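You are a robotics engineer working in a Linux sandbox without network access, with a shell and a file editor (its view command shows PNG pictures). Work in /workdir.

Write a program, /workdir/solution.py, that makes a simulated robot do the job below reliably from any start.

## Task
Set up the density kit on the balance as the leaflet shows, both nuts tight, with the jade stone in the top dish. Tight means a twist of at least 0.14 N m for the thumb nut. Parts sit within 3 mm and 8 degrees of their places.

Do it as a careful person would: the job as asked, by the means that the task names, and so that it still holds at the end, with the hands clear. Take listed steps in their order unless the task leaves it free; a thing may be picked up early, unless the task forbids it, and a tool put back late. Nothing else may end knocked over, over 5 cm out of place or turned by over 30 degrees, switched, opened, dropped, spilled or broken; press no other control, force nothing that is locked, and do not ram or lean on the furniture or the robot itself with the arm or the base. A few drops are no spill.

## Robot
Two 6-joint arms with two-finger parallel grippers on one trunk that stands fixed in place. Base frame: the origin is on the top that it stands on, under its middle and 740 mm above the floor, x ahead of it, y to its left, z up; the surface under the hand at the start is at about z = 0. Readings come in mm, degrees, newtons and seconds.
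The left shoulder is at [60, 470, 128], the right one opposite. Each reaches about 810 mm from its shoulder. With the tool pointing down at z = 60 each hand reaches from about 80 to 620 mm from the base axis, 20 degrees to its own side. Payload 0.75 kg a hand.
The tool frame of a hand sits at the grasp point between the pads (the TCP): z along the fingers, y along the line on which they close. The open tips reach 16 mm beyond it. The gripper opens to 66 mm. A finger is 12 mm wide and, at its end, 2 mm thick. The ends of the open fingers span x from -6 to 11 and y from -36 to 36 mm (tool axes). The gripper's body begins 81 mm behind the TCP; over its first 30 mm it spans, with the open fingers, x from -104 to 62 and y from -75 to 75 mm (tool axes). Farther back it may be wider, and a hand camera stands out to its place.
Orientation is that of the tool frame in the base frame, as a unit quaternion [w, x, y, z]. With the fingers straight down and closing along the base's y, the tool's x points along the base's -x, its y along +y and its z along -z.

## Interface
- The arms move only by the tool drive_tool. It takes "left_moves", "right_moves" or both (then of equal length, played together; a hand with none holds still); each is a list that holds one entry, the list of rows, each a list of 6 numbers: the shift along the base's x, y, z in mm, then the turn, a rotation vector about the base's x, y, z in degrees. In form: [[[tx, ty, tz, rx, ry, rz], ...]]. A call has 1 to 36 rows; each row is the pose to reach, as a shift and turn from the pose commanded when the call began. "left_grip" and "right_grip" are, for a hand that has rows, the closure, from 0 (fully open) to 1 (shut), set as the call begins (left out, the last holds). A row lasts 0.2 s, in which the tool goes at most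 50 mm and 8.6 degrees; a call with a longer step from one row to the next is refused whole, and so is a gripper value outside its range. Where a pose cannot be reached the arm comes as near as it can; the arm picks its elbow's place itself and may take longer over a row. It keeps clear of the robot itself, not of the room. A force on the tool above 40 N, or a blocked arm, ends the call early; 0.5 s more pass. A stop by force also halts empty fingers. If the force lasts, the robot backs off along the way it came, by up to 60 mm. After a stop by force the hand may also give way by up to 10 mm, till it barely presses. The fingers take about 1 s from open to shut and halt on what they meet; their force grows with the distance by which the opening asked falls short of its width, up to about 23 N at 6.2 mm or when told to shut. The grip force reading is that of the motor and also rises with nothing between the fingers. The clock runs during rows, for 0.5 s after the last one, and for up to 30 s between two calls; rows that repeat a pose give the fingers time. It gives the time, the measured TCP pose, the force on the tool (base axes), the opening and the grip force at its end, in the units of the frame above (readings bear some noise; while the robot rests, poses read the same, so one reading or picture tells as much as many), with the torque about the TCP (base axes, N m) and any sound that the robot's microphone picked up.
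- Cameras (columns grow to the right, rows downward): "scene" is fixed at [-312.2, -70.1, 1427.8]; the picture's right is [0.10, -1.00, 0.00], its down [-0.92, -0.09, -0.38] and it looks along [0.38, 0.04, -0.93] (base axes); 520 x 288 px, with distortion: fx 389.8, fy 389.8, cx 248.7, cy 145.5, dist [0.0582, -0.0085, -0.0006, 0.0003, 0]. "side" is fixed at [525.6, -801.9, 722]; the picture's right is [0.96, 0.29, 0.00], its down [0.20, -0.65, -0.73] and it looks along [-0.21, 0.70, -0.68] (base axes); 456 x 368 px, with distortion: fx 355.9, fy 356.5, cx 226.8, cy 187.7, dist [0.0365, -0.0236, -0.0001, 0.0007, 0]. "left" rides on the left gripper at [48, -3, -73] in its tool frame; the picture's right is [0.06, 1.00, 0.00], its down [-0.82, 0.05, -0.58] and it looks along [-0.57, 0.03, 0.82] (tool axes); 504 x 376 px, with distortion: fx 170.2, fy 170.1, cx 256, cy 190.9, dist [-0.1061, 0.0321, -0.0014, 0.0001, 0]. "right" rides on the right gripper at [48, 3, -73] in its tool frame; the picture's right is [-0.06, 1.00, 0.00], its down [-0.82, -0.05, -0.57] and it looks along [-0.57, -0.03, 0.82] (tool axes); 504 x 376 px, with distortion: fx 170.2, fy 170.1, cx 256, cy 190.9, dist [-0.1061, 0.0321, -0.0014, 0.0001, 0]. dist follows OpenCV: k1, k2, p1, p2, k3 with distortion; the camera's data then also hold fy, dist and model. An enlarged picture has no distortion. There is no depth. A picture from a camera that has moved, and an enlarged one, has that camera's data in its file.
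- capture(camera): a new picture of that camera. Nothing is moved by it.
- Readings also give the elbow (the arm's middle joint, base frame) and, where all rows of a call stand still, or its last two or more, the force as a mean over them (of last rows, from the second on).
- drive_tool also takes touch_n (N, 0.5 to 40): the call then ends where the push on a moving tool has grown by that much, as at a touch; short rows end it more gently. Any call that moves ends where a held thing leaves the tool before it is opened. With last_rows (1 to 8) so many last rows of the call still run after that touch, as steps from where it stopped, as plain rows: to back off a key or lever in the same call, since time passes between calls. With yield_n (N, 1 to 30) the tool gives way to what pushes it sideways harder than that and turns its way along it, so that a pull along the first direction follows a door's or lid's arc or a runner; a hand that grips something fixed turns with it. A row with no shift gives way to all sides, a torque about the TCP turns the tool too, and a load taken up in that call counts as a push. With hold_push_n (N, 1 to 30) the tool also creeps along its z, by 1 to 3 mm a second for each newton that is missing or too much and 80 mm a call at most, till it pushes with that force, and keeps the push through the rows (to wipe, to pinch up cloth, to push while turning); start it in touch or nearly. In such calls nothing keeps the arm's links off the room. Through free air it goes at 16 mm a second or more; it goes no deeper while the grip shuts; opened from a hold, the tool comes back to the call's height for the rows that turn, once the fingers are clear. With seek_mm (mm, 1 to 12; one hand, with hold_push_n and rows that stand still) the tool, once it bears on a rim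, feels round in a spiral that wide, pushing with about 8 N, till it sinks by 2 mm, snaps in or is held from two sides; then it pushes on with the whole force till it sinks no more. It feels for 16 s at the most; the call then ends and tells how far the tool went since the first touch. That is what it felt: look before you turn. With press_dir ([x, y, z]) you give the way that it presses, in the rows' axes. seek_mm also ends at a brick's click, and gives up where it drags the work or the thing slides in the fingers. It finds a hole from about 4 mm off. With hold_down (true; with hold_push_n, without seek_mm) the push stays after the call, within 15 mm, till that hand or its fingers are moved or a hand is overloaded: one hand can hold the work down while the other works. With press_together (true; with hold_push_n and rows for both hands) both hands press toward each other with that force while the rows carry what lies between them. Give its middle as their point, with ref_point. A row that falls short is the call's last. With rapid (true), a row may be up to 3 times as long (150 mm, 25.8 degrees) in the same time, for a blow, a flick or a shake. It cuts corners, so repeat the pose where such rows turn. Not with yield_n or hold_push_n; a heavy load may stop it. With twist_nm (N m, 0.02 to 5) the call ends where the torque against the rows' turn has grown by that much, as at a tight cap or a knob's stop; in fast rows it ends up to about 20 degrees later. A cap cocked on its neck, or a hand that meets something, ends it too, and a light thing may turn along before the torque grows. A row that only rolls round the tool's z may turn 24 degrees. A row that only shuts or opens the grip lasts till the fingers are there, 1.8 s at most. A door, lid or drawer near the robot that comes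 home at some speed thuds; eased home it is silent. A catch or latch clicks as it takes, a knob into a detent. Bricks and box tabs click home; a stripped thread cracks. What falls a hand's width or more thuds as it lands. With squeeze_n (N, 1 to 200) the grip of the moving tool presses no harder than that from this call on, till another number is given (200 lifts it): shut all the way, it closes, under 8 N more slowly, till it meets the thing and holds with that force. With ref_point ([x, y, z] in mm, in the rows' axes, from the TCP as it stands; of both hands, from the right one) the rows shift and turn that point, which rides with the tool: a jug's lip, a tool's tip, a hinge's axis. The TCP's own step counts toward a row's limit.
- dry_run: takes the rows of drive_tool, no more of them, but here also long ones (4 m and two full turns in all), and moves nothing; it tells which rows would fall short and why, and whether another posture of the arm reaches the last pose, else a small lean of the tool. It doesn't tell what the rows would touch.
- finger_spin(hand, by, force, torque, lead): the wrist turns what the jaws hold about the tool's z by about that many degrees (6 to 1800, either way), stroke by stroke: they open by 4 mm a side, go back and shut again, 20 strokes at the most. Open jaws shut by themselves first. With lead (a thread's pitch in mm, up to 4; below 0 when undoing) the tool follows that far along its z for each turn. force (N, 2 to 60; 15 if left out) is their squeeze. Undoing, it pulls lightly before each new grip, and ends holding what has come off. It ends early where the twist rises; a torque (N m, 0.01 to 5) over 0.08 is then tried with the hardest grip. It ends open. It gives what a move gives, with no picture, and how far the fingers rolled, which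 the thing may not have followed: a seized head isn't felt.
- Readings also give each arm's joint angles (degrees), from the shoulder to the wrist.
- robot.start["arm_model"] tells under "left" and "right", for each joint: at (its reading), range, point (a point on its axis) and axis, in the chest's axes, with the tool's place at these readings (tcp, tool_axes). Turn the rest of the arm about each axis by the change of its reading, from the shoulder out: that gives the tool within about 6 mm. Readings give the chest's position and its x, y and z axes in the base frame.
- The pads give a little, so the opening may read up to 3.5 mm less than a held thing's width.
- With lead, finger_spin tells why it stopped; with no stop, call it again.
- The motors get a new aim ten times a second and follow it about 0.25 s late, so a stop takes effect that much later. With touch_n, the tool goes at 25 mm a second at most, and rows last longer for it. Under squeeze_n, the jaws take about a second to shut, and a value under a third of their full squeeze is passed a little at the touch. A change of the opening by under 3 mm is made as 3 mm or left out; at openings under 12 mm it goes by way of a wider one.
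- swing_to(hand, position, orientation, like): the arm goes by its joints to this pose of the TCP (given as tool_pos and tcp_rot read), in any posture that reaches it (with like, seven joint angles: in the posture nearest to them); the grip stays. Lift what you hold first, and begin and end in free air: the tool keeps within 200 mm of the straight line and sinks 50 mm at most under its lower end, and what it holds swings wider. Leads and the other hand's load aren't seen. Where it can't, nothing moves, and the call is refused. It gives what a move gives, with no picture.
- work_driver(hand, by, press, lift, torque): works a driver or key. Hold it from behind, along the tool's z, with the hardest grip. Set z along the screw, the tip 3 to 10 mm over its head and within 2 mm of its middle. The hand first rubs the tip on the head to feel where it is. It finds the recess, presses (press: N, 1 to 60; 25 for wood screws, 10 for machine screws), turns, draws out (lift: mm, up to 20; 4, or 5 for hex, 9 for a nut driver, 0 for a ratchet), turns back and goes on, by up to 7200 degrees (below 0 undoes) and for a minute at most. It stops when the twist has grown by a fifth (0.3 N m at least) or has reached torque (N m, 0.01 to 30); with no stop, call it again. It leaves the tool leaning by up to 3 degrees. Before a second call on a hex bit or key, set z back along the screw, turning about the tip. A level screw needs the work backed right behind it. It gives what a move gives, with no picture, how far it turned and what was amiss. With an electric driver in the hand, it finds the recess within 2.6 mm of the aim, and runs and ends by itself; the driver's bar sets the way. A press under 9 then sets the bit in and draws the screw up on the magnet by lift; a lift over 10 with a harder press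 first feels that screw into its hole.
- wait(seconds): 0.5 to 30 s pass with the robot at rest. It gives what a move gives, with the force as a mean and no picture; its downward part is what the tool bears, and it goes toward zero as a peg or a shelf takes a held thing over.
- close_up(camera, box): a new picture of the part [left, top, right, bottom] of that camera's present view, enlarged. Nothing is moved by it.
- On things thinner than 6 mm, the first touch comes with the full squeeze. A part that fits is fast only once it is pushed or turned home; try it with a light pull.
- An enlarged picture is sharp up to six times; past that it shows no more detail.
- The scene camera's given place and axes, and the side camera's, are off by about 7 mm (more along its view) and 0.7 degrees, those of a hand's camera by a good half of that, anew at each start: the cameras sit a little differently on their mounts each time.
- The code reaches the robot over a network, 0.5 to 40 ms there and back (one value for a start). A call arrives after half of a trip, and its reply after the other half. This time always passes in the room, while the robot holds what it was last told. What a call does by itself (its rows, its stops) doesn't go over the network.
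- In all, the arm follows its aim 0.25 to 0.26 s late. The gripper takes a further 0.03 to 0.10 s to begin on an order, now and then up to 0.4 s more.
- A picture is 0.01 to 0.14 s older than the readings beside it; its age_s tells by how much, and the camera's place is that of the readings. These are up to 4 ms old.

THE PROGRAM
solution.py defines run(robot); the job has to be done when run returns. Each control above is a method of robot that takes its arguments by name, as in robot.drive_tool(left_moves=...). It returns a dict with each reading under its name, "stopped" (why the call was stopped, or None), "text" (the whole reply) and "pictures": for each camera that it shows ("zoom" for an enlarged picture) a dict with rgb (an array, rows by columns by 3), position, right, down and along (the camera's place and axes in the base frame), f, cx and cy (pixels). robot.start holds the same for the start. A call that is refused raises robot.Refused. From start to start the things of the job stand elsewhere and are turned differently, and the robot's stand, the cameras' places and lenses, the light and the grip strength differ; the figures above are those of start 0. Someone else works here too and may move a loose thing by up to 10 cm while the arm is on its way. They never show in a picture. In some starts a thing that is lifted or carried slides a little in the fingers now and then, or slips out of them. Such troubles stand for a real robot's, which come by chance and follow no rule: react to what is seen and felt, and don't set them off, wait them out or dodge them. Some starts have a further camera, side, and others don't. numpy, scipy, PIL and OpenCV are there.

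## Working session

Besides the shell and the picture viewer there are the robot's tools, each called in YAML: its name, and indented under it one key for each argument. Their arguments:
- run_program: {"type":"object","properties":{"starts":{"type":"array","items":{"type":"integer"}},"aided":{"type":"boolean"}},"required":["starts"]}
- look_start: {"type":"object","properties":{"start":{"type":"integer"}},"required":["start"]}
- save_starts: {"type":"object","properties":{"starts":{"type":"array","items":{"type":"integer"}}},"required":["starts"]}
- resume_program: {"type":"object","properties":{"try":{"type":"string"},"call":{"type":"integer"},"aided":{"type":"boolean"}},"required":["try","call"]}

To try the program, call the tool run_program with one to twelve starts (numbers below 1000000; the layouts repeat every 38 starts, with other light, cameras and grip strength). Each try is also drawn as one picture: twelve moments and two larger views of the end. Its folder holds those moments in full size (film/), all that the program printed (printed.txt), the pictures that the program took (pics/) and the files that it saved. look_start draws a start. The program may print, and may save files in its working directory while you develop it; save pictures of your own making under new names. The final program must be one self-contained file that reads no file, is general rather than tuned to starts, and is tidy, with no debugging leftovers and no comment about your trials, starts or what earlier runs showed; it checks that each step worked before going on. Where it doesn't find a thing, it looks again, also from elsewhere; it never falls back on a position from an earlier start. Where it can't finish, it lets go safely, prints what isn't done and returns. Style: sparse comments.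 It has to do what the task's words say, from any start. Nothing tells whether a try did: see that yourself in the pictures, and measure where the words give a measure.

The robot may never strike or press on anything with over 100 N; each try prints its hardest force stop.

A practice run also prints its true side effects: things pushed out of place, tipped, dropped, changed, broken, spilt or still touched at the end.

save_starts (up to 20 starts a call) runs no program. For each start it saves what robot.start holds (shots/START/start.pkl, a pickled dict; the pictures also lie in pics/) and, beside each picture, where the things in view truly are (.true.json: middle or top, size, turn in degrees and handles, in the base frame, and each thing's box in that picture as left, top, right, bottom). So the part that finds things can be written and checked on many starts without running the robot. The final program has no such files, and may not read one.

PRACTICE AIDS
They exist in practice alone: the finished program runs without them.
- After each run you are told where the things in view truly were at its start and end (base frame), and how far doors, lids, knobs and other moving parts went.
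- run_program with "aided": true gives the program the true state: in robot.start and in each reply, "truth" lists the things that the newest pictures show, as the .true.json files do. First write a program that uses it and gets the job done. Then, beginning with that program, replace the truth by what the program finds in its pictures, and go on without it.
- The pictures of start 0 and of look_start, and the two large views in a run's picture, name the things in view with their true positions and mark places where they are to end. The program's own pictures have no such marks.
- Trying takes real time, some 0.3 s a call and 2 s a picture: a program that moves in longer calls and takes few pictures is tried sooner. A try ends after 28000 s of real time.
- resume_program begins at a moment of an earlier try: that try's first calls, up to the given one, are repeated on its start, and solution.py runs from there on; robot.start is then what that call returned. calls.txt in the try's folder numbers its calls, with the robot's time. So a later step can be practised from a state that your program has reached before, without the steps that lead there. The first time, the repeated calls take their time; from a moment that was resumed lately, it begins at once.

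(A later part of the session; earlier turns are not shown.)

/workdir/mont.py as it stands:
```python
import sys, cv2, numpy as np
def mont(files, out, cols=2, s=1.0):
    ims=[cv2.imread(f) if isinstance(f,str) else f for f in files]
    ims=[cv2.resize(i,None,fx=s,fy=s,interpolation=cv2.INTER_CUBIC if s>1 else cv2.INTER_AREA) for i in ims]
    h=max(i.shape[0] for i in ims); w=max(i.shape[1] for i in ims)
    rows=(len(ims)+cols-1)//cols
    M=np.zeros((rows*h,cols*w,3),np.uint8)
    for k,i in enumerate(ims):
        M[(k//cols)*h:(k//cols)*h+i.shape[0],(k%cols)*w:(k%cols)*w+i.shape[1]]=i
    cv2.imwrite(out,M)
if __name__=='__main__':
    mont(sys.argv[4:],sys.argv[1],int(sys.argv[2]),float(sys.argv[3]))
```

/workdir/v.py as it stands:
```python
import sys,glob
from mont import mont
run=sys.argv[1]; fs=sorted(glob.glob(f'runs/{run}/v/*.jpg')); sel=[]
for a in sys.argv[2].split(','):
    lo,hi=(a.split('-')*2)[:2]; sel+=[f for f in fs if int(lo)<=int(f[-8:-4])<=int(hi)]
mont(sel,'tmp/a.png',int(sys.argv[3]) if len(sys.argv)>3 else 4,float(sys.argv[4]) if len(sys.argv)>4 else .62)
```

```bash
cd /workdir; ls runs | tail -15; grep -v "    fit" runs/011_start4/log.txt | cut -c1-220 | sed -n 1,200p
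```

```text
010_start1
010_start14
010_start9
011_start11
011_start12
011_start13
011_start15
011_start18
011_start19
011_start2
011_start3
011_start4
011_start6
011_start7
011_start8
  45    73 post [0.4  0.17 0.49 0.32 0.7  0.19 0.37 0.28]
  57   109 learn_arm> offsets [-0.73  0.1  -0.17  1.85 -0.42 -0.93] sd [0.22 0.31 0.51 0.21 0.3  0.39]
  70   151 learn_arm> offsets [ 0.69  0.34 -0.59 -1.53  0.21  0.99] sd [0.18 0.39 0.63 0.19 0.37 0.47]
  70   151 CHECKPOINT 0 call 70
  70   151 === STEP 1 frame
  70   152 pick left frame tilt 20 q [-46.  14.  94.  18.  60. -58.]
  76   171 settle> True [-1.62  0.4   0.07  0.03  0.24  0.32]
  80   180 settle> True [-0.86 -0.24 -0.28  0.06  0.17  0.21]
  80   180 close_on [ 0.88 -0.19 -0.03 -0.14  0.17 -0.17]
  81   182 close_on> width 9.1
  83   187 insert left frame q [-63.  31.  58.  -8.  73.  23.]
  85   199 see_seat> (True, True) [ 0.29 -0.   28.26 -0.61 -0.33 -0.08] sd [0.26 0.28 0.73] F [7.3, -13.5, 2.8]
  86   200 see_seat> (True, True) [ 0.34  0.08 28.16 -0.56 -0.32 -0.05] sd [0.19 0.22 0.58] F [7.3, -13.5, 2.8]
  88   205 see_seat> (True, True) [ 0.17 -0.47 12.49 -0.29 -0.13 -0.03] sd [0.19 0.21 0.56] F [6.4, -12.7, 1.1]
  90   212 see_seat> (True, True) [-0.94  0.26  9.21  0.49  0.05  0.02] sd [0.18 0.2  0.52] F [4.9, -9.7, 1.7]
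  92   218 see_seat> (True, True) [ 0.15 -0.28  5.08  0.17  0.35 -0.07] sd [0.16 0.19 0.47] F [7.3, -13.0, 1.6]
  94   222 see_seat> (True, True) [ 0.48 -0.09 -0.5  -0.2   0.27  0.04] sd [0.16 0.18 0.46] F [1.6, -6.4, 10.5]
  94   222 sink> -0.5
  98   231 CHECKPOINT 1 call 98
  98   231 === STEP 8 bar
  98   234 pick left bar tilt 10 q [-44.   6. 127.  -4.  37.  16.]
 103   252 settle> True [ 0.48 -0.41 -0.05  0.06  0.13 -0.07]
 106   258 settle> True [-0.74 -0.4   0.18 -0.05 -0.12 -0.15]
 106   258 close_on [ 0.06 -0.86 -0.19 -0.05 -0.11  0.16]
 107   260 close_on> width 30.9
 109   266 put_down [ 150. -120.    0.]
 113   292 settle> True [-0.53 -0.62 -2.74  0.25 -0.02  0.04]
 114   295 lower> to -2.5 [ 1.13  0.38  0.07  0.02 -0.07  0.02] sd [1.39 1.52 1.72] F [1.1, -8.3, 2.0]
 117   302 pick right bar tilt 10 q [ 73.   6. 127.   6.  38. -25.]
 124   327 settle> True [ 0.12 -0.74  0.28 -0.32 -0.03  0.18]
 127   333 settle> True [-0.02 -0.97  0.56 -0.04 -0.15 -0.16]
 127   333 close_on [ 0.84  0.1  -0.71  0.17  0.04  0.13]
 128   335 close_on> width 30.7
 130   340 insert right bar q [61. 26. 59. -8. 89. 54.]
 132   352 see_seat> (True, True) [-1.41  0.37 44.78 -0.08  0.28  0.15] sd [0.54 0.47 0.86] F [-5.7, -10.0, -5.5]
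 133   353 see_seat> (True, True) [-1.47  0.4  44.8  -0.09  0.27  0.14] sd [0.5  0.41 0.72] F [-5.7, -10.0, -5.5]
 135   359 see_seat> (True, True) [ 0.31 -0.42 28.33 -0.22 -0.31 -0.14] sd [0.47 0.36 0.71] F [6.2, 12.1, 4.3]
 137   365 see_seat> (True, True) [ 0.18  0.57 18.84 -0.13  0.12 -0.02] sd [0.43 0.33 0.67] F [6.6, 11.1, 4.1]
 141   376 see_seat> (True, True) [-0.38 -0.69 -0.52  0.1  -0.16  0.08] sd [0.26 0.16 0.5 ] F [1.4, 2.8, 8.7]
 141   376 sink> -0.5
 145   386 CHECKPOINT 2 call 145
 145   386 === STEP 9 nut
 145   387 pick right nut tilt 0 q [ 43. -18. 153.  -0.  45.   1.]
 150   402 settle> True [ 0.68 -0.61  1.09 -0.09  0.03 -0.09]
 154   412 settle> True [ 0.32 -0.31 -0.5  -0.03 -0.    0.3 ]
 154   412 close_on [-0.04 -0.42  0.5   0.02  0.01 -0.3 ]
 155   414 close_on> width 20.3
 160   440 see_seat> (True, True) [ 1.13  1.08 34.4  -0.29 -0.03 -0.35] sd [0.33 0.24 0.64] F [-5.6, -9.5, -5.5]
 161   441 see_seat> (True, True) [ 1.16  1.   34.17 -0.19 -0.08 -0.39] sd [0.3  0.21 0.5 ] F [-5.6, -9.5, -5.5]
 163   446 see_seat> (True, True) [ 1.06  1.84 17.98  0.33 -0.08  0.21] sd [0.31 0.19 0.49] F [6.6, 11.8, 4.6]
 165   454 see_seat> (True, True) [-0.3  -0.19  9.11  0.12 -0.19  0.02] sd [0.3  0.18 0.46] F [7.2, 10.8, 4.3]
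 168   463 see_seat> (True, True) [ 2.04 -0.17  4.55 -0.47  0.17  0.21] sd [0.3  0.18 0.45] F [-1.4, 2.1, 12.6]
 168   463 sink> 4.5
 168   464 span 290
 171   504 STROKE 0 turned 299 None F [1.5, -2.8, -5.1] T [0.22, -0.13, 0.04] w 20.3
 172   505 see_seat> (True, True) [ 0.93  0.82  4.35 -0.23  0.08 69.95] sd [0.21 0.22 0.52] F [1.5, -2.8, -5.1]
 178   529 NUT [True, True, True] height 5.31
 180   536 settle> True [-0.96  0.22 -0.99  0.12  0.04  0.18]
 181   539 width 20.8
 184   581 STROKE 1 turned 146 None F [5.5, 9.5, 1.0] T [-0.05, 0.08, 0.08] w 20.6
 188   593 NUT [True, True, True] height 4.68
 193   612 settle> False [-0.12  1.24 -1.24  0.05 -0.7  60.84]
 194   614 width 20.6
 196   656 STROKE 2 turned 269 None F [6.6, 9.5, 5.3] T [-0.21, -0.01, 0.04] w 20.6
 202   681 NUT [True, None, True] height 4.57
 203   684 settle> True [-1.09 -0.46 -0.41 -0.18 -0.05  0.07]
 204   687 width 20.6
 207   729 STROKE 3 turned 216 None F [6.2, 9.9, 4.0] T [-0.11, 0.12, 0.04] w 20.6
 213   752 NUT [True, None, True] height 4.23
 217   767 settle> True [-0.34 -0.98 -0.26 -0.02 -0.1   0.4 ]
 218   769 width 20.5
 221   818 STROKE 4 turned 250 None F [5.6, 7.7, 0.7] T [-0.05, 0.08, 0.01] w 20.5
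 227   843 NUT [True, True, True] height 3.64
 228   847 settle> True [-1.2   0.07  0.07 -0.02  0.04  0.01]
 229   850 width 20.8
 232   898 STROKE 5 turned 88 None F [4.3, 6.1, 0.2] T [0.04, -0.14, 0.03] w 20.8
 237   917 NUT [True, True, True] height 3.02
 242   934 settle> False [-1.18  0.85  1.13  0.41 -0.47 60.97]
 243   937 width 20.6
 245   986 STROKE 6 turned -5 None F [5.9, 11.2, 5.6] T [-0.22, 0.02, -0.04] w 20.5
 249  1001 NUT [True, True, False] height 3.20
 254  1024 settle> False [-1.08  0.63  0.58  0.25 -0.48 58.85]
 255  1027 width 20.5
 257  1074 STROKE 7 turned 53 None F [6.8, 9.5, 2.6] T [-0.14, -0.07, -0.02] w 20.3
 261  1084 NUT [True, True, True] height 3.14
 266  1098 settle> False [-1.79  1.96 -0.01 -0.12 -0.36 57.48]
 267  1100 width 20.3
 269  1139 STROKE 8 turned 313 None F [5.2, 7.8, 2.5] T [-0.26, 0.04, 0.02] w 20.3
 275  1155 NUT [True, True, True] height 2.68
 275  1155 settle> True [ 1.11 -0.76 -0.45 -0.68  0.01 -0.08]
 276  1158 width 20.5
 279  1194 STROKE 9 turned 259 None F [-4.8, -8.3, 0.2] T [0.08, -0.04, 0.05] w 20.3
 285  1208 NUT [True, False, True] height 2.28
 287  1213 settle> True [-0.21  1.16  0.85 -0.2   0.02  0.13]
 288  1215 width 20.6
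 291  1254 STROKE 10 turned 249 None F [-3.6, -6.2, 0.4] T [0.16, 0.03, 0.05] w 20.6
 297  1272 NUT [True, True, True] height 1.88
 298  1275 settle> True [-1.09 -0.77 -0.26 -0.11 -0.18 -0.07]
 299  1277 width 20.6
 301  1320 STOPPED stopped in row 15 (right hand): the held thing left the tool; the commanded pose is now the measured one
 301  1320 STROKE 11 turned 60 stopped in row 15 (right hand): the held thing left the tool; the commanded pose is now the measured one F [-2.0, -5.0, -2.1] T [0.19, -0.07, 0.02] w 0.0
 301  1320 clock: 613.9
left_tool_pos: [293.3, 456.3, 300.4]
left_tcp_rot: [0.037, 0.006, 0.999, -0.015]
left_force: [0.4, 0.2, -0.4]
left_torque: [0.02, 0.02, -0.02]
left_grip_width: 45.0
left_finger_force: 0.1
left_joint angles: [2.0, -24.9, 0.0, 100.6, 1.7, 100.0, 1.6]
left_elbow: [-11.8, 471.8, 424.9]
right_tool_pos: [303.6, -50.2, 209.4]
right_tcp_rot: [-0.013, 0.518, 0.855, 0.0]
right_force: [-2.0, -5.0, -2.1]
right_torque: [0.19, -0.07, 0.02]
right_grip_width: 0.0
right_finger_force: 25.5
right_joint angles: [59.2, 26.7, 0.0, 55.7, 1.6, 97.6, 121.8]
right_elbow: [155.9, -308.9, 369.0]
right joints allow a turn about the tool's z of: [50.0, -290.0]
chest position: [0.1, -0.1, 128.1]
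chest axes: [[1.0, 0.0, 0.0], [0.0, 1.0, 0.0], [0.0, 0.0, 1.0]]
stopped in row 15 (right hand): the held thing left the tool; the commanded pose is now the measured one
 306  1335 NUT [False, False, False] height 1.88
 309  1345 settle> True [ 0.04 -0.15 -0.52 -0.09  0.26  0.21]
 310  1347 width 19.8
 311  1353 STOPPED stopped in row 5 (right hand): the held thing left the tool; the commanded pose is now the measured one
 311  1353 STROKE 12 turned 218 stopped in row 5 (right hand): the held thing left the tool; the commanded pose is now the measured one F [-0.5, -3.5, -2.1] T [0.02, -0.02, 0.0] w 0.0
 311  1353 clock: 635.9
left_tool_pos: [293.3, 456.3, 300.4]
left_tcp_rot: [0.037, 0.006, 0.999, -0.015]
left_force: [-0.8, 0.2, 0.9]
left_torque: [-0.03, -0.01, 0.0]
left_grip_width: 45.0
left_finger_force: 0.1
left_joint angles: [2.0, -24.9, 0.0, 100.6, 1.7, 100.0, 1.6]
left_elbow: [-12.0, 473.2, 425.2]
right_tool_pos: [295.8, -43.4, 210.7]
right_tcp_rot: [0.0, 0.99, -0.141, -0.01]
right_force: [-0.5, -3.5, -2.1]
right_torque: [0.02, -0.02, 0.0]
right_grip_width: 0.0
right_finger_force: 25.6
right_joint angles: [60.6, 27.7, 0.0, 53.7, 1.0, 99.0, -103.0]
right_elbow: [154.1, -302.1, 366.3]
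right joints allow a turn about the tool's z of: [270.0, -70.0]
chest position: [0.1, -0.1, 128.1]
chest axes: [[1.0, 0.0, 0.0], [0.0, 1.0, 0.0], [0.0, 0.0, 1.0]]
stopped in row 5 (right hand): the held thing left the tool; the commanded pose is now the measured one
 315  1361 NUT [True, False, True] height 3.75
 316  1363 CHECKPOINT 3 call 316
 316  1363 END clock 642.9 cpu 22
```

```bash
cd /workdir; ls runs/011_start4/v | tr '\n' ' '; python3 v.py 011_start4 160-316 5 .42
```

```text
0044.jpg 0045.jpg 0047.jpg 0049.jpg 0052.jpg 0054.jpg 0057.jpg 0059.jpg 0061.jpg 0065.jpg 0067.jpg 0070.jpg 0074.jpg 0076.jpg 0078.jpg 0083.jpg 0085.jpg 0086.jpg 0088.jpg 0090.jpg 0092.jpg 0094.jpg 0098.jpg 0101.jpg 0103.jpg 0105.jpg 0109.jpg 0112.jpg 0122.jpg 0124.jpg 0126.jpg 0130.jpg 0132.jpg 0133.jpg 0135.jpg 0137.jpg 0141.jpg 0145.jpg 0148.jpg 0150.jpg 0152.jpg 0157.jpg 0160.jpg 0161.jpg 0163.jpg 0165.jpg 0168.jpg 0172.jpg 0178.jpg 0188.jpg 0202.jpg 0213.jpg 0227.jpg 0237.jpg 0249.jpg 0261.jpg 0275.jpg 0285.jpg 0297.jpg 0306.jpg 0315.jpg 
```

View /workdir/tmp/a.png

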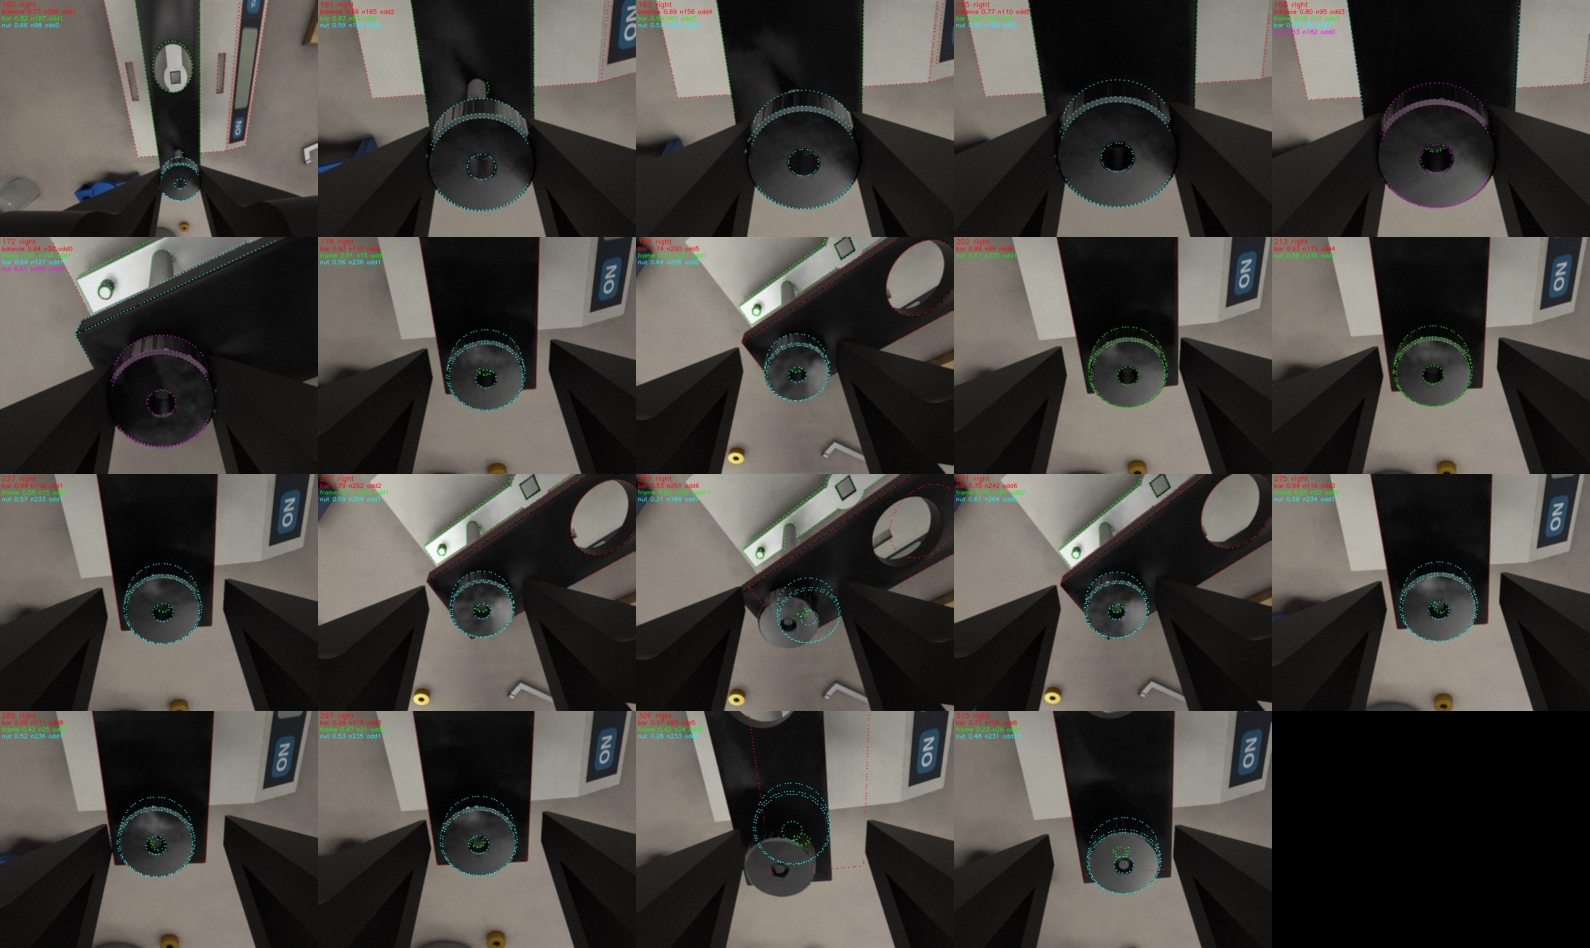

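```bash
cd /workdir; grep -v "    fit" runs/011_start18/log.txt | grep -E "^ *[0-9]+ +[0-9]+ " | cut -c1-200 | sed -n '/STEP 9/,$p'
```

```text
 123   278 === STEP 9 nut
 123   280 pick right nut tilt 10 q [ 24. -14. 151.  -0.  53.  -0.]
 129   300 settle> True [ 0.11  0.44  0.4  -0.   -0.08  0.08]
 132   306 settle> True [ 0.32 -0.37  0.   -0.04  0.1   0.2 ]
 132   306 close_on [-0.15 -0.46 -0.02  0.03  0.1  -0.2 ]
 133   308 close_on> width 20.5
 138   334 see_seat> (True, True) [ 0.18 -2.4  37.88 -0.39  0.38 -0.09] sd [0.26 0.31 0.55] F [-2.9, -6.3, -2.8]
 139   335 see_seat> (True, True) [-0.22 -2.43 38.13 -0.47  0.72 -0.14] sd [0.21 0.28 0.46] F [-2.9, -6.3, -2.8]
 141   341 see_seat> (True, True) [ 1.55  0.78 17.97 -0.31  0.23  0.25] sd [0.19 0.26 0.56] F [4.2, 9.5, 3.7]
 143   349 see_seat> (True, True) [ 0.62  0.47  9.55  0.08 -0.15 -0.01] sd [0.15 0.16 0.39] F [4.0, 8.7, 4.0]
 146   359 see_seat> (True, True) [ 0.23 -0.14  4.79 -0.56  0.27  0.24] sd [0.14 0.14 0.36] F [3.0, 7.4, 6.6]
 146   359 sink> 4.8
 146   359 span 295
 149   408 STROKE 0 turned 298 None F [1.4, 2.5, -0.6] T [0.21, -0.06, 0.04] w 20.5
 150   409 see_seat> (True, True) [ 0.33  0.09  4.52 -0.36 -0.25 65.64] sd [0.18 0.12 0.41] F [1.4, 2.5, -0.6]
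 156   437 NUT [True, True, True] height 1.56
 158   445 settle> True [ 0.87 -0.14  0.69  0.09 -0.08  0.06]
 159   448 width 20.7
 162   498 STROKE 1 turned 274 None F [2.5, 4.5, -0.2] T [0.21, -0.09, 0.0] w 20.5
 168   520 NUT [True, True, True] height 4.20
 169   524 settle> True [ 0.01 -0.15  0.34  0.1  -0.03  0.35]
 170   527 width 20.7
 173   565 STROKE 2 turned 269 None F [5.0, 8.9, 3.5] T [-0.06, 0.07, 0.08] w 20.7
 179   586 NUT [True, True, True] height 2.85
 179   586 settle> True [-0.32  0.88  0.87  0.01 -0.31  0.32]
 180   589 width 20.7
 183   640 STROKE 3 turned 266 None F [4.7, 9.5, 3.8] T [-0.12, 0.04, 0.04] w 20.7
 189   662 NUT [True, True, True] height 3.47
 189   662 settle> True [ 0.83 -0.52  0.96  0.65  0.17 -0.3 ]
 190   666 width 20.7
 193   716 STROKE 4 turned 267 None F [4.3, 7.1, 2.7] T [0.05, 0.11, 0.06] w 20.7
 199   739 NUT [True, True, True] height 2.85
 200   743 settle> True [ 0.42 -0.39  0.45  0.07 -0.07 -0.22]
 201   746 width 20.7
 204   816 STROKE 5 turned 266 None F [5.1, 9.0, 3.6] T [-0.06, 0.1, 0.07] w 20.5
 210   841 NUT [True, True, True] height 2.35
 210   841 settle> True [-1.19  0.57  0.65  0.52  0.1   0.12]
 211   845 width 20.5
 214   914 STROKE 6 turned 260 None F [4.2, 9.2, 4.9] T [-0.15, 0.08, 0.06] w 20.5
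 220   937 NUT [True, True, True] height 1.68
 221   941 settle> True [-0.16 -0.63 -0.23 -0.09 -0.13  0.01]
 222   944 width 20.7
 224   986 STOPPED stopped in row 8 (right hand): the held thing left the tool; the commanded pose is now the measured one
 224   986 STROKE 7 turned 142 stopped in row 8 (right hand): the held thing left the tool; the commanded pose is now the measured one F [-4.9, -9.4, -4.0] T [0.14, -0.04, -0.04] w 0.0
 224   986 clock: 403.3
 229  1005 NUT [True, True, True] height 1.73
 231  1015 settle> True [-0.18  0.35 -1.5   0.08  0.01  0.13]
 232  1019 width 20.7
 234  1045 STOPPED stopped in row 3 (right hand): the held thing left the tool; the commanded pose is now the measured one
 234  1045 STROKE 8 turned 109 stopped in row 3 (right hand): the held thing left the tool; the commanded pose is now the measured one F [4.1, 9.2, 6.3] T [-0.17, 0.0, -0.04] w 0.0
 234  1045 clock: 425.7
 239  1060 NUT [True, True, True] height 1.68
 242  1068 settle> True [ 0.36 -0.08  1.65  0.28 -0.3   0.06]
 243  1070 width 20.7
 245  1090 STOPPED stopped in row 3 (right hand): the held thing left the tool; the commanded pose is now the measured one
 245  1090 STROKE 9 turned 106 stopped in row 3 (right hand): the held thing left the tool; the commanded pose is now the measured one F [-6.0, -12.5, -5.7] T [0.14, -0.04, -0.01] w 0.0
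 245  1090 clock: 451.4
 250  1101 NUT [True, True, True] height 1.24
 251  1106 settle> True [ 0.2  -1.    1.03  0.14  0.34  0.3 ]
 252  1108 width 20.5
 253  1127 STOPPED stopped in row 21 (right hand): the held thing left the tool; the commanded pose is now the measured one
 253  1127 STROKE 10 turned 85 stopped in row 21 (right hand): the held thing left the tool; the commanded pose is now the measured one F [4.1, 10.4, 6.7] T [-0.18, 0.0, -0.05] w 0.0
 253  1127 clock: 471.2
 257  1137 NUT [True, True, True] height 1.67
 261  1148 settle> True [-0.91  0.22 -0.27 -0.28  0.25 -0.22]
 262  1150 width 20.5
 263  1168 STOPPED stopped in row 20 (right hand): the held thing left the tool; the commanded pose is now the measured one
 263  1168 STROKE 11 turned 72 stopped in row 20 (right hand): the held thing left the tool; the commanded pose is now the measured one F [5.8, 15.3, 10.7] T [-0.16, 0.0, -0.07] w 0.0
 263  1168 clock: 497.7
 267  1178 NUT [True, True, True] height 1.45
 269  1183 settle> True [-0.9  -0.13  1.03  0.18 -0.03 -0.3 ]
 270  1185 width 20.5
 271  1204 STOPPED stopped in row 19 (right hand): the held thing left the tool; the commanded pose is now the measured one
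 271  1204 STROKE 12 turned 67 stopped in row 19 (right hand): the held thing left the tool; the commanded pose is now the measured one F [6.9, 15.3, 10.7] T [-0.17, 0.07, -0.02] w 0.0
 271  1204 clock: 518.6
 275  1214 NUT [True, True, True] height 1.30
 277  1220 settle> True [-0.67 -0.9  -1.39 -0.36  0.1   0.3 ]
 278  1223 width 20.5
 279  1251 STOPPED stopped in row 22 (right hand): the held thing left the tool; the commanded pose is now the measured one
 279  1251 STROKE 13 turned 90 stopped in row 22 (right hand): the held thing left the tool; the commanded pose is now the measured one F [3.8, 9.5, 4.7] T [-0.18, 0.03, -0.01] w 0.0
 279  1251 clock: 541.0
 284  1263 NUT [True, True, True] height 0.74
 285  1268 settle> True [-0.73 -0.96  1.08 -0.21  0.14  0.15]
 286  1271 width 20.5
 288  1276 CHECKPOINT 3 call 288
 288  1276 END clock 556.3 cpu 20
```

```bash
cd /workdir; ls runs/011_start4; cat > an_nut.py <<'E'
import pickle,sys,numpy as np
np.set_printoptions(precision=2,suppress=True,linewidth=200)
L=pickle.load(open(f'runs/{sys.argv[1]}/calls.pkl','rb')); a,b=int(sys.argv[2]),int(sys.argv[3]); side=sys.argv[4] if len(sys.argv)>4 else 'right'
for n,name,k,r in L:
    if a<=n<=b:
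        if name=='drive_tool':
            m=np.array(k[side+'_moves'][0]) if side+'_moves' in k else None
            if m is None: continue
            print(n,'drive',len(m),m[-1].round(0),{x:y for x,y in k.items() if 'moves' not in x},'t %.1f'%r['clock'],'q',np.array(r[side+'_joint angles'])[[4,5,6]],'w',r[side+'_grip_width'],'T',r[side+'_torque'],(r['stopped'] or '')[:50], [l[:150] for l in r['text'].split('\n') if 'short' in l or 'limit' in l])
        else:
            ts=[t for t in r.get('truth',[]) if t['name'] in ('thumb nut','cross bar') and t['centre'][2]>100]
            print(n,name,[(t['name'][:5],t['centre'],t.get('yaw'),t.get('foot_top_z')) for t in ts])
E
python3 an_nut.py 011_start4 163 262 | cut -c1-260
```

```text
calls.pkl
calls.txt
ck_0.pkl
ck_1.pkl
ck_2.pkl
ck_3.pkl
film
film.png
log.txt
m
pics
printed.txt
solution.py
start.pkl
survey.pkl
v
163 close_up [('cross', [347.0, -40.0, 187.0], 6.0, [182.0, 192.0]), ('thumb', [297.0, -47.0, 216.0], -158.0, [210.0, 223.0])]
164 drive 10 [ -1.   3. -10.   0.   0.  -0.] {} t 236.4 q [   1.2   98.7 -125.8] w 20.3 T [-0.19, 0.06, 0.01]  []
165 close_up [('cross', [347.0, -40.0, 187.0], 6.0, [182.0, 192.0]), ('thumb', [298.0, -45.0, 207.0], -159.0, [201.0, 214.0])]
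166 drive 4 [ 0.  0. -5. -0. -0. -0.] {} t 238.0 q [   1.1   96.8 -125.8] w 20.3 T [-0.26, 0.19, -0.01]  []
167 drive 4 [  3.   2. -24.  -2.   1.  -0.] {} t 239.3 q [   1.2   96.3 -125.8] w 20.3 T [-0.2, -0.08, 0.03]  []
168 close_up [('cross', [345.0, -41.0, 187.0], 5.0, [181.0, 193.0]), ('thumb', [296.0, -45.0, 203.0], -159.0, [196.0, 209.0])]
169 drive 22 [   7.    3.    9.   -2.    2. -144.] {'twist_nm': 0.22} t 244.9 q [  1.2 101.1  17.3] w 20.3 T [0.2, -0.11, 0.01]  []
170 drive 20 [  -8.   -9.   15.   -0.    5. -141.] {'twist_nm': 0.22} t 249.4 q [  2.6  96.4 158.2] w 20.3 T [-0.08, -0.1, 0.03]  []
171 drive 4 [-0.  0. -0.  0.  0. -5.] {'twist_nm': 0.22} t 250.8 q [  2.3  96.4 163.3] w 20.3 T [0.22, -0.13, 0.04]  []
172 close_up [('cross', [346.0, -42.0, 187.0], 6.0, [182.0, 193.0]), ('thumb', [297.0, -46.0, 203.0], -89.0, [196.0, 209.0])]
173 drive 2 [ 4. -0. -6. -1.  0. -0.] {} t 251.9 q [  2.3  96.4 163.4] w 20.3 T [-0.13, 0.03, 0.06]  []
174 drive 1 [0. 0. 0. 0. 0. 0.] {'right_grip': 0.4545454545454546} t 252.8 q [  2.3  96.4 163.4] w 36.5 T [-0.12, -0.01, 0.03]  []
175 drive 27 [  5.  10.  -7.   1.  -6. 145.] {} t 258.8 q [ 1.4 99.9 19. ] w 36.5 T [0.09, -0.09, -0.02]  []
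176 drive 21 [ -7.  -9.  15.   2.  -6. 143.] {} t 263.6 q [   1.3   98.4 -124. ] w 36.5 T [0.02, -0.02, -0.02]  []
177 drive 3 [ 0. -0. -0. -0. -0.  2.] {} t 264.7 q [   1.3   98.4 -125.7] w 36.5 T [-0.08, 0.05, -0.02]  []
178 close_up [('cross', [346.0, -40.0, 187.0], 6.0, [182.0, 192.0]), ('thumb', [297.0, -45.0, 203.0], -89.0, [196.0, 209.0])]
179 drive 10 [-4.  2. -0. -0.  0. -0.] {} t 267.5 q [   1.5   98.9 -125.4] w 36.5 T [-0.17, 0.05, 0.03]  []
180 drive 10 [ 1. -0. -2. -0. -0. -0.] {} t 270.0 q [   1.5   98.3 -125.6] w 36.5 T [-0.14, 0.1, 0.05]  []
181 drive 1 [0. 0. 0. 0. 0. 0.] {'right_grip': 1.0} t 271.1 q [   1.5   98.3 -125.6] w 20.8 T [0.03, 0.09, 0.03]  []
182 drive 22 [  12.    2.    1.   -0.    7. -144.] {'twist_nm': 0.22} t 278.5 q [ 1.5 99.  17.6] w 20.8 T [-0.09, 0.13, 0.04]  []
183 drive 20 [  -8.   -7.   -2.   -0.    7. -141.] {'twist_nm': 0.22} t 283.0 q [  1.6  97.9 158.6] w 20.6 T [0.12, -0.12, 0.07]  []
184 drive 4 [-0.  0. -0. -0.  0. -5.] {'twist_nm': 0.22} t 284.3 q [  1.6  97.8 163.9] w 20.6 T [-0.05, 0.08, 0.08]  []
185 drive 2 [ 3.  2. -7. -1.  0. -0.] {} t 285.2 q [  1.6  97.8 163.9] w 20.6 T [-0.13, 0.04, 0.01]  []
186 drive 1 [0. 0. 0. 0. 0. 0.] {'right_grip': 0.4545454545454546} t 286.6 q [  1.5  97.8 163.9] w 35.7 T [-0.04, 0.11, 0.02]  []
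187 drive 16 [ -3.   7.  -5.  -1.  -1. -10.] {} t 290.3 q [  0.4  97.4 175.2] w 35.7 T [0.17, -0.05, 0.02]  []
188 close_up [('cross', [347.0, -40.0, 187.0], 4.0, [182.0, 192.0]), ('thumb', [297.0, -43.0, 202.0], -19.0, [195.0, 208.0])]
189 drive 10 [-2. -3. 15.  2. -1.  0.] {} t 293.1 q [  0.2  97.6 175.2] w 35.7 T [-0.19, 0.04, -0.04]  []
190 drive 10 [ 1. -1. -1.  0.  0. -0.] {} t 295.6 q [  0.3  97.8 175.3] w 35.7 T [-0.21, 0.03, 0.02]  []
191 drive 10 [ 1. -0. -1.  0.  0. -0.] {} t 298.2 q [  0.9  97.3 175.3] w 35.7 T [-0.19, 0.02, -0.01]  []
192 drive 10 [ 0. -1.  0. -0.  0. -0.] {} t 300.7 q [  1.1  97.3 175.3] w 35.7 T [-0.22, 0.07, 0.03]  []
193 drive 10 [ 1. -1. -0. -0.  0. -0.] {} t 303.2 q [  1.   97.2 175.3] w 35.7 T [-0.2, 0.1, -0.03]  []
194 drive 1 [0. 0. 0. 0. 0. 0.] {'right_grip': 1.0} t 304.3 q [  1.   97.2 175.3] w 20.6 T [-0.09, 0.13, 0.02]  []
195 drive 36 [ 8.  1.  0. -2.  1. -1.] {'twist_nm': 0.22} t 315.3 q [  0.6 102.8 175.3] w 20.6 T [-0.17, -0.04, 0.03]  []
196 drive 10 [-4. -1. -1.  1.  0.  0.] {'twist_nm': 0.22} t 317.8 q [  1.2 100.8 175.3] w 20.6 T [-0.21, -0.01, 0.04]  []
197 drive 2 [ 3.  0. -5. -1.  0. -0.] {} t 318.7 q [  1.2 100.7 175.3] w 20.6 T [-0.23, 0.05, -0.03]  []
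198 drive 1 [0. 0. 0. 0. 0. 0.] {'right_grip': 0.4545454545454546} t 320.4 q [  1.  100.7 175.3] w 35.5 T [0.1, -0.01, 0.03]  []
199 drive 22 [  1.   8.  -7.   2.  -3. 146.] {} t 325.4 q [  1.3 100.1  30.5] w 35.5 T [0.11, -0.13, 0.0]  []
200 drive 20 [ -7.  -7.  14.   1.  -5. 144.] {} t 329.9 q [   1.2   99.1 -113.5] w 35.5 T [-0.12, 0.02, -0.03]  []
201 drive 5 [-0. -1. -0. -0. -0. 10.] {} t 331.4 q [   1.2   98.7 -123.7] w 35.5 T [0.04, -0.05, -0.02]  []
202 close_up [('cross', [347.0, -40.0, 187.0], 6.0, [182.0, 192.0]), ('thumb', [298.0, -45.0, 202.0], -18.0, [195.0, 208.0])]
203 drive 10 [-3. -1. -0.  0.  0.  2.] {} t 334.2 q [   1.4   98.4 -125.5] w 35.5 T [-0.17, 0.04, 0.02]  []
204 drive 1 [0. 0. 0. 0. 0. 0.] {'right_grip': 1.0} t 335.1 q [   1.4   98.4 -125.5] w 20.6 T [0.05, 0.05, 0.03]  []
205 drive 22 [  12.    3.    1.   -0.    8. -144.] {'twist_nm': 0.22} t 342.4 q [ 1.9 99.7 17.4] w 20.6 T [-0.05, 0.14, 0.04]  []
206 drive 20 [  -7.   -8.   -2.   -0.    7. -141.] {'twist_nm': 0.22} t 347.0 q [  1.7  97.4 158.3] w 20.6 T [-0.08, 0.05, 0.04]  []
207 drive 4 [-0.  0. -0. -0.  0. -5.] {'twist_nm': 0.22} t 348.3 q [  1.4  97.2 163.7] w 20.6 T [-0.11, 0.12, 0.04]  []
208 drive 2 [ 2.  1. -7. -1.  0.  0.] {} t 349.2 q [  1.4  97.2 163.7] w 20.6 T [-0.15, 0.0, -0.01]  []
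209 drive 1 [0. 0. 0. 0. 0. 0.] {'right_grip': 0.4545454545454546} t 350.5 q [  1.3  97.2 163.7] w 35.7 T [-0.08, 0.06, 0.01]  []
210 drive 22 [  4.  11.  -5.   1.  -5. 144.] {} t 355.5 q [ 1.5 99.8 20.2] w 35.7 T [0.19, -0.04, -0.02]  []
211 drive 20 [ -7.  -8.  14.   2.  -6. 141.] {} t 360.0 q [   1.5   98.7 -120.4] w 35.7 T [0.04, -0.04, -0.04]  []
212 drive 4 [ 0. -0. -0.  0. -0.  5.] {} t 361.3 q [   1.5   98.7 -125.8] w 35.7 T [0.09, -0.04, 0.0]  []
213 close_up [('cross', [347.0, -40.0, 187.0], 4.0, [182.0, 192.0]), ('thumb', [297.0, -43.0, 201.0], 53.0, [195.0, 208.0])]
214 drive 10 [-3.  3. -1. -0.  0. -2.] {} t 364.1 q [   1.4   99.1 -123.9] w 35.7 T [-0.15, 0.11, 0.01]  []
215 drive 10 [ 1. -0. -2. -0.  0.  0.] {} t 366.6 q [   1.6   99.2 -124.2] w 35.7 T [-0.18, 0.06, 0.04]  []
216 drive 10 [-1.  0.  0.  0. -0.  0.] {} t 369.1 q [   1.4   98.4 -123.9] w 35.7 T [-0.17, 0.05, 0.02]  []
217 drive 10 [0. 0. 2. 0. 0. 0.] {} t 371.6 q [   1.5   98.6 -124.4] w 35.7 T [-0.07, 0.0, 0.03]  []
218 drive 1 [0. 0. 0. 0. 0. 0.] {'right_grip': 1.0} t 372.5 q [   1.5   98.5 -124.1] w 20.5 T [-0.01, 0.12, 0.06]  []
219 drive 22 [  10.    3.    0.   -1.    7. -144.] {'twist_nm': 0.22} t 380.8 q [  1.9 100.3  19.5] w 20.5 T [-0.06, 0.07, 0.04]  []
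220 drive 20 [  -5.   -8.   -2.   -1.    7. -141.] {'twist_nm': 0.22} t 385.3 q [  1.7  98.2 160.4] w 20.5 T [-0.03, 0.02, 0.06]  []
221 drive 4 [-0. -0. -0. -0.  0. -5.] {'twist_nm': 0.22} t 386.6 q [  1.7  98.1 165.6] w 20.5 T [-0.05, 0.08, 0.01]  []
222 drive 2 [ 2.  2. -7. -1.  1. -0.] {} t 387.5 q [  1.7  98.  165.6] w 20.5 T [-0.24, -0.03, -0.02]  []
223 drive 1 [0. 0. 0. 0. 0. 0.] {'right_grip': 0.4545454545454546} t 388.9 q [  1.6  98.  165.6] w 36.5 T [-0.01, 0.08, 0.02]  []
224 drive 22 [  4.  10.  -6.   2.  -4. 144.] {} t 393.8 q [  1.7 100.2  21.9] w 36.5 T [0.13, -0.13, -0.06]  []
225 drive 20 [ -7.  -8.  14.   2.  -5. 141.] {} t 398.3 q [   1.5   99.4 -118.7] w 36.5 T [0.0, -0.03, -0.01]  []
226 drive 4 [-0. -0. -0.  0. -0.  5.] {} t 399.6 q [   1.6   99.1 -124. ] w 36.5 T [0.1, -0.04, -0.01]  []
227 close_up [('cross', [347.0, -40.0, 187.0], 4.0, [182.0, 192.0]), ('thumb', [297.0, -43.0, 201.0], 122.0, [194.0, 207.0])]
228 drive 10 [-3.  2. -2.  0.  0. -1.] {} t 402.4 q [   1.6   98.4 -123.4] w 36.5 T [-0.13, 0.09, 0.02]  []
229 drive 1 [0. 0. 0. 0. 0. 0.] {'right_grip': 1.0} t 403.5 q [   1.6   98.3 -123.4] w 20.8 T [-0.11, 0.14, 0.04]  []
230 drive 22 [  12.    3.    0.   -0.    8. -144.] {'twist_nm': 0.22} t 410.5 q [ 1.7 99.1 19.6] w 20.8 T [-0.12, 0.04, 0.06]  []
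231 drive 20 [  -8.   -8.   -2.   -0.    8. -141.] {'twist_nm': 0.22} t 415.0 q [  1.5  97.4 160.9] w 20.8 T [-0.07, -0.09, 0.04]  []
232 drive 4 [-1.  0. -0. -0.  0. -5.] {'twist_nm': 0.22} t 416.3 q [  1.5  97.5 165.8] w 20.8 T [0.04, -0.14, 0.03]  []
233 drive 2 [ 4.  1. -6. -1.  0.  0.] {} t 417.2 q [  1.6  97.5 165.7] w 20.8 T [0.07, 0.05, -0.01]  []
234 drive 1 [0. 0. 0. 0. 0. 0.] {'right_grip': 0.4545454545454546} t 418.1 q [  1.5  98.  165.7] w 35.8 T [0.2, -0.04, -0.01]  []
235 drive 36 [-4.  4.  9.  1. -2. -9.] {} t 425.9 q [ -0.1  96.8 175.4] w 35.8 T [-0.2, 0.01, -0.02]  []
236 drive 5 [-0. -1. -0.  0.  0. -0.] {} t 427.4 q [  0.2  96.8 175.3] w 35.8 T [0.13, -0.1, -0.01]  []
237 close_up [('cross', [347.0, -40.0, 187.0], 4.0, [182.0, 192.0]), ('thumb', [297.0, -43.0, 200.0], -168.0, [194.0, 207.0])]
238 drive 10 [-2.  2. -0. -0. -0.  0.] {} t 430.2 q [  0.1  97.4 175.3] w 35.8 T [-0.23, 0.02, -0.02]  []
239 drive 10 [ 1. -1. -1.  0.  0. -0.] {} t 432.8 q [  0.6  97.1 175.3] w 35.8 T [-0.18, 0.09, 0.07]  []
240 drive 10 [ 1. -1.  1.  0.  0. -0.] {} t 435.3 q [  0.5  97.3 175.3] w 35.8 T [-0.16, 0.05, 0.0]  []
241 drive 10 [ 0. -1.  0.  0.  0. -0.] {} t 437.8 q [  0.8  97.1 175.2] w 35.8 T [-0.21, 0.06, 0.02]  []
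242 drive 10 [ 0. -0. -0.  0.  0. -0.] {} t 440.3 q [  1.4  97.2 175.3] w 35.8 T [-0.11, 0.08, 0.01]  []
243 drive 1 [0. 0. 0. 0. 0. 0.] {'right_grip': 1.0} t 441.4 q [  1.4  97.1 175.3] w 20.6 T [-0.16, 0.11, -0.01]  []
244 drive 36 [ 9.  0.  0. -3.  1. -0.] {'twist_nm': 0.22} t 451.6 q [  0.6 103.  175.3] w 20.6 T [-0.18, 0.03, 0.01]  []
245 drive 10 [-4. -1. -1.  1.  0. -0.] {'twist_nm': 0.22} t 454.1 q [  1.5 100.6 175.4] w 20.5 T [-0.22, 0.02, -0.04]  []
246 drive 2 [ 2.  0. -5. -1.  0. -0.] {} t 455.0 q [  1.6 100.5 175.4] w 20.5 T [-0.08, 0.07, -0.01]  []
247 drive 1 [0. 0. 0. 0. 0. 0.] {'right_grip': 0.4545454545454546} t 455.9 q [  1.6 100.3 175.4] w 35.5 T [-0.17, 0.09, -0.05]  []
248 drive 15 [-5.  2.  6.  2. -3.  1.] {} t 459.4 q [  0.   96.9 175.3] w 35.5 T [-0.09, 0.1, 0.0]  []
249 close_up [('cross', [341.0, -42.0, 187.0], 6.0, [179.0, 195.0]), ('thumb', [291.0, -47.0, 198.0], -165.0, [191.0, 205.0])]
250 drive 10 [-2. -2. -0.  0.  0.  0.] {} t 462.3 q [  0.2  96.  175.3] w 35.5 T [-0.14, 0.03, -0.02]  []
251 drive 10 [ 1. -0.  0.  0.  1. -0.] {} t 464.8 q [  0.9  96.2 175.3] w 35.5 T [-0.18, 0.07, -0.04]  []
252 drive 10 [ 0. -1. -1.  0.  0. -0.] {} t 467.3 q [  1.5  96.  175.3] w 35.5 T [-0.2, 0.06, 0.0]  []
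253 drive 10 [-0. -1. -1. -0.  0. -0.] {} t 469.8 q [  1.7  96.3 175.3] w 35.5 T [-0.16, 0.05, 0.01]  []
254 drive 10 [ 0. -0.  1. -0.  0. -0.] {} t 472.4 q [  1.8  96.6 175.3] w 35.5 T [-0.18, 0.06, 0.0]  []
255 drive 1 [0. 0. 0. 0. 0. 0.] {'right_grip': 1.0} t 473.5 q [  1.8  96.5 175.3] w 20.5 T [-0.13, 0.05, 0.03]  []
256 drive 36 [ 9. -0.  0. -3.  0. -0.] {'twist_nm': 0.22} t 484.0 q [  0.3 101.3 175.3] w 20.5 T [-0.13, 0.01, 0.0]  []
257 drive 10 [-5. -1. -1.  1.  1.  0.] {'twist_nm': 0.22} t 487.3 q [  1.5  99.6 175.4] w 20.3 T [-0.14, -0.07, -0.02]  []
258 drive 2 [ 1.  1. -5. -1.  0.  0.] {} t 488.2 q [  1.6  99.6 175.4] w 20.3 T [-0.15, 0.0, -0.02]  []
259 drive 1 [0. 0. 0. 0. 0. 0.] {'right_grip': 0.4545454545454546} t 489.6 q [  1.4  99.5 175.4] w 36.5 T [-0.01, 0.09, 0.01]  []
260 drive 26 [-5.  1.  6.  2. -3.  1.] {} t 495.3 q [  0.1  95.8 175.3] w 36.5 T [-0.16, 0.03, -0.01]  []
261 close_up [('cross', [347.0, -40.0, 187.0], 7.0, [182.0, 192.0]), ('thumb', [298.0, -46.0, 200.0], -162.0, [194.0, 207.0])]
262 drive 10 [-2.  1.  1. -1.  0.  0.] {} t 498.1 q [  0.   96.5 175.3] w 36.5 T [-0.17, 0.06, -0.01]  []
```

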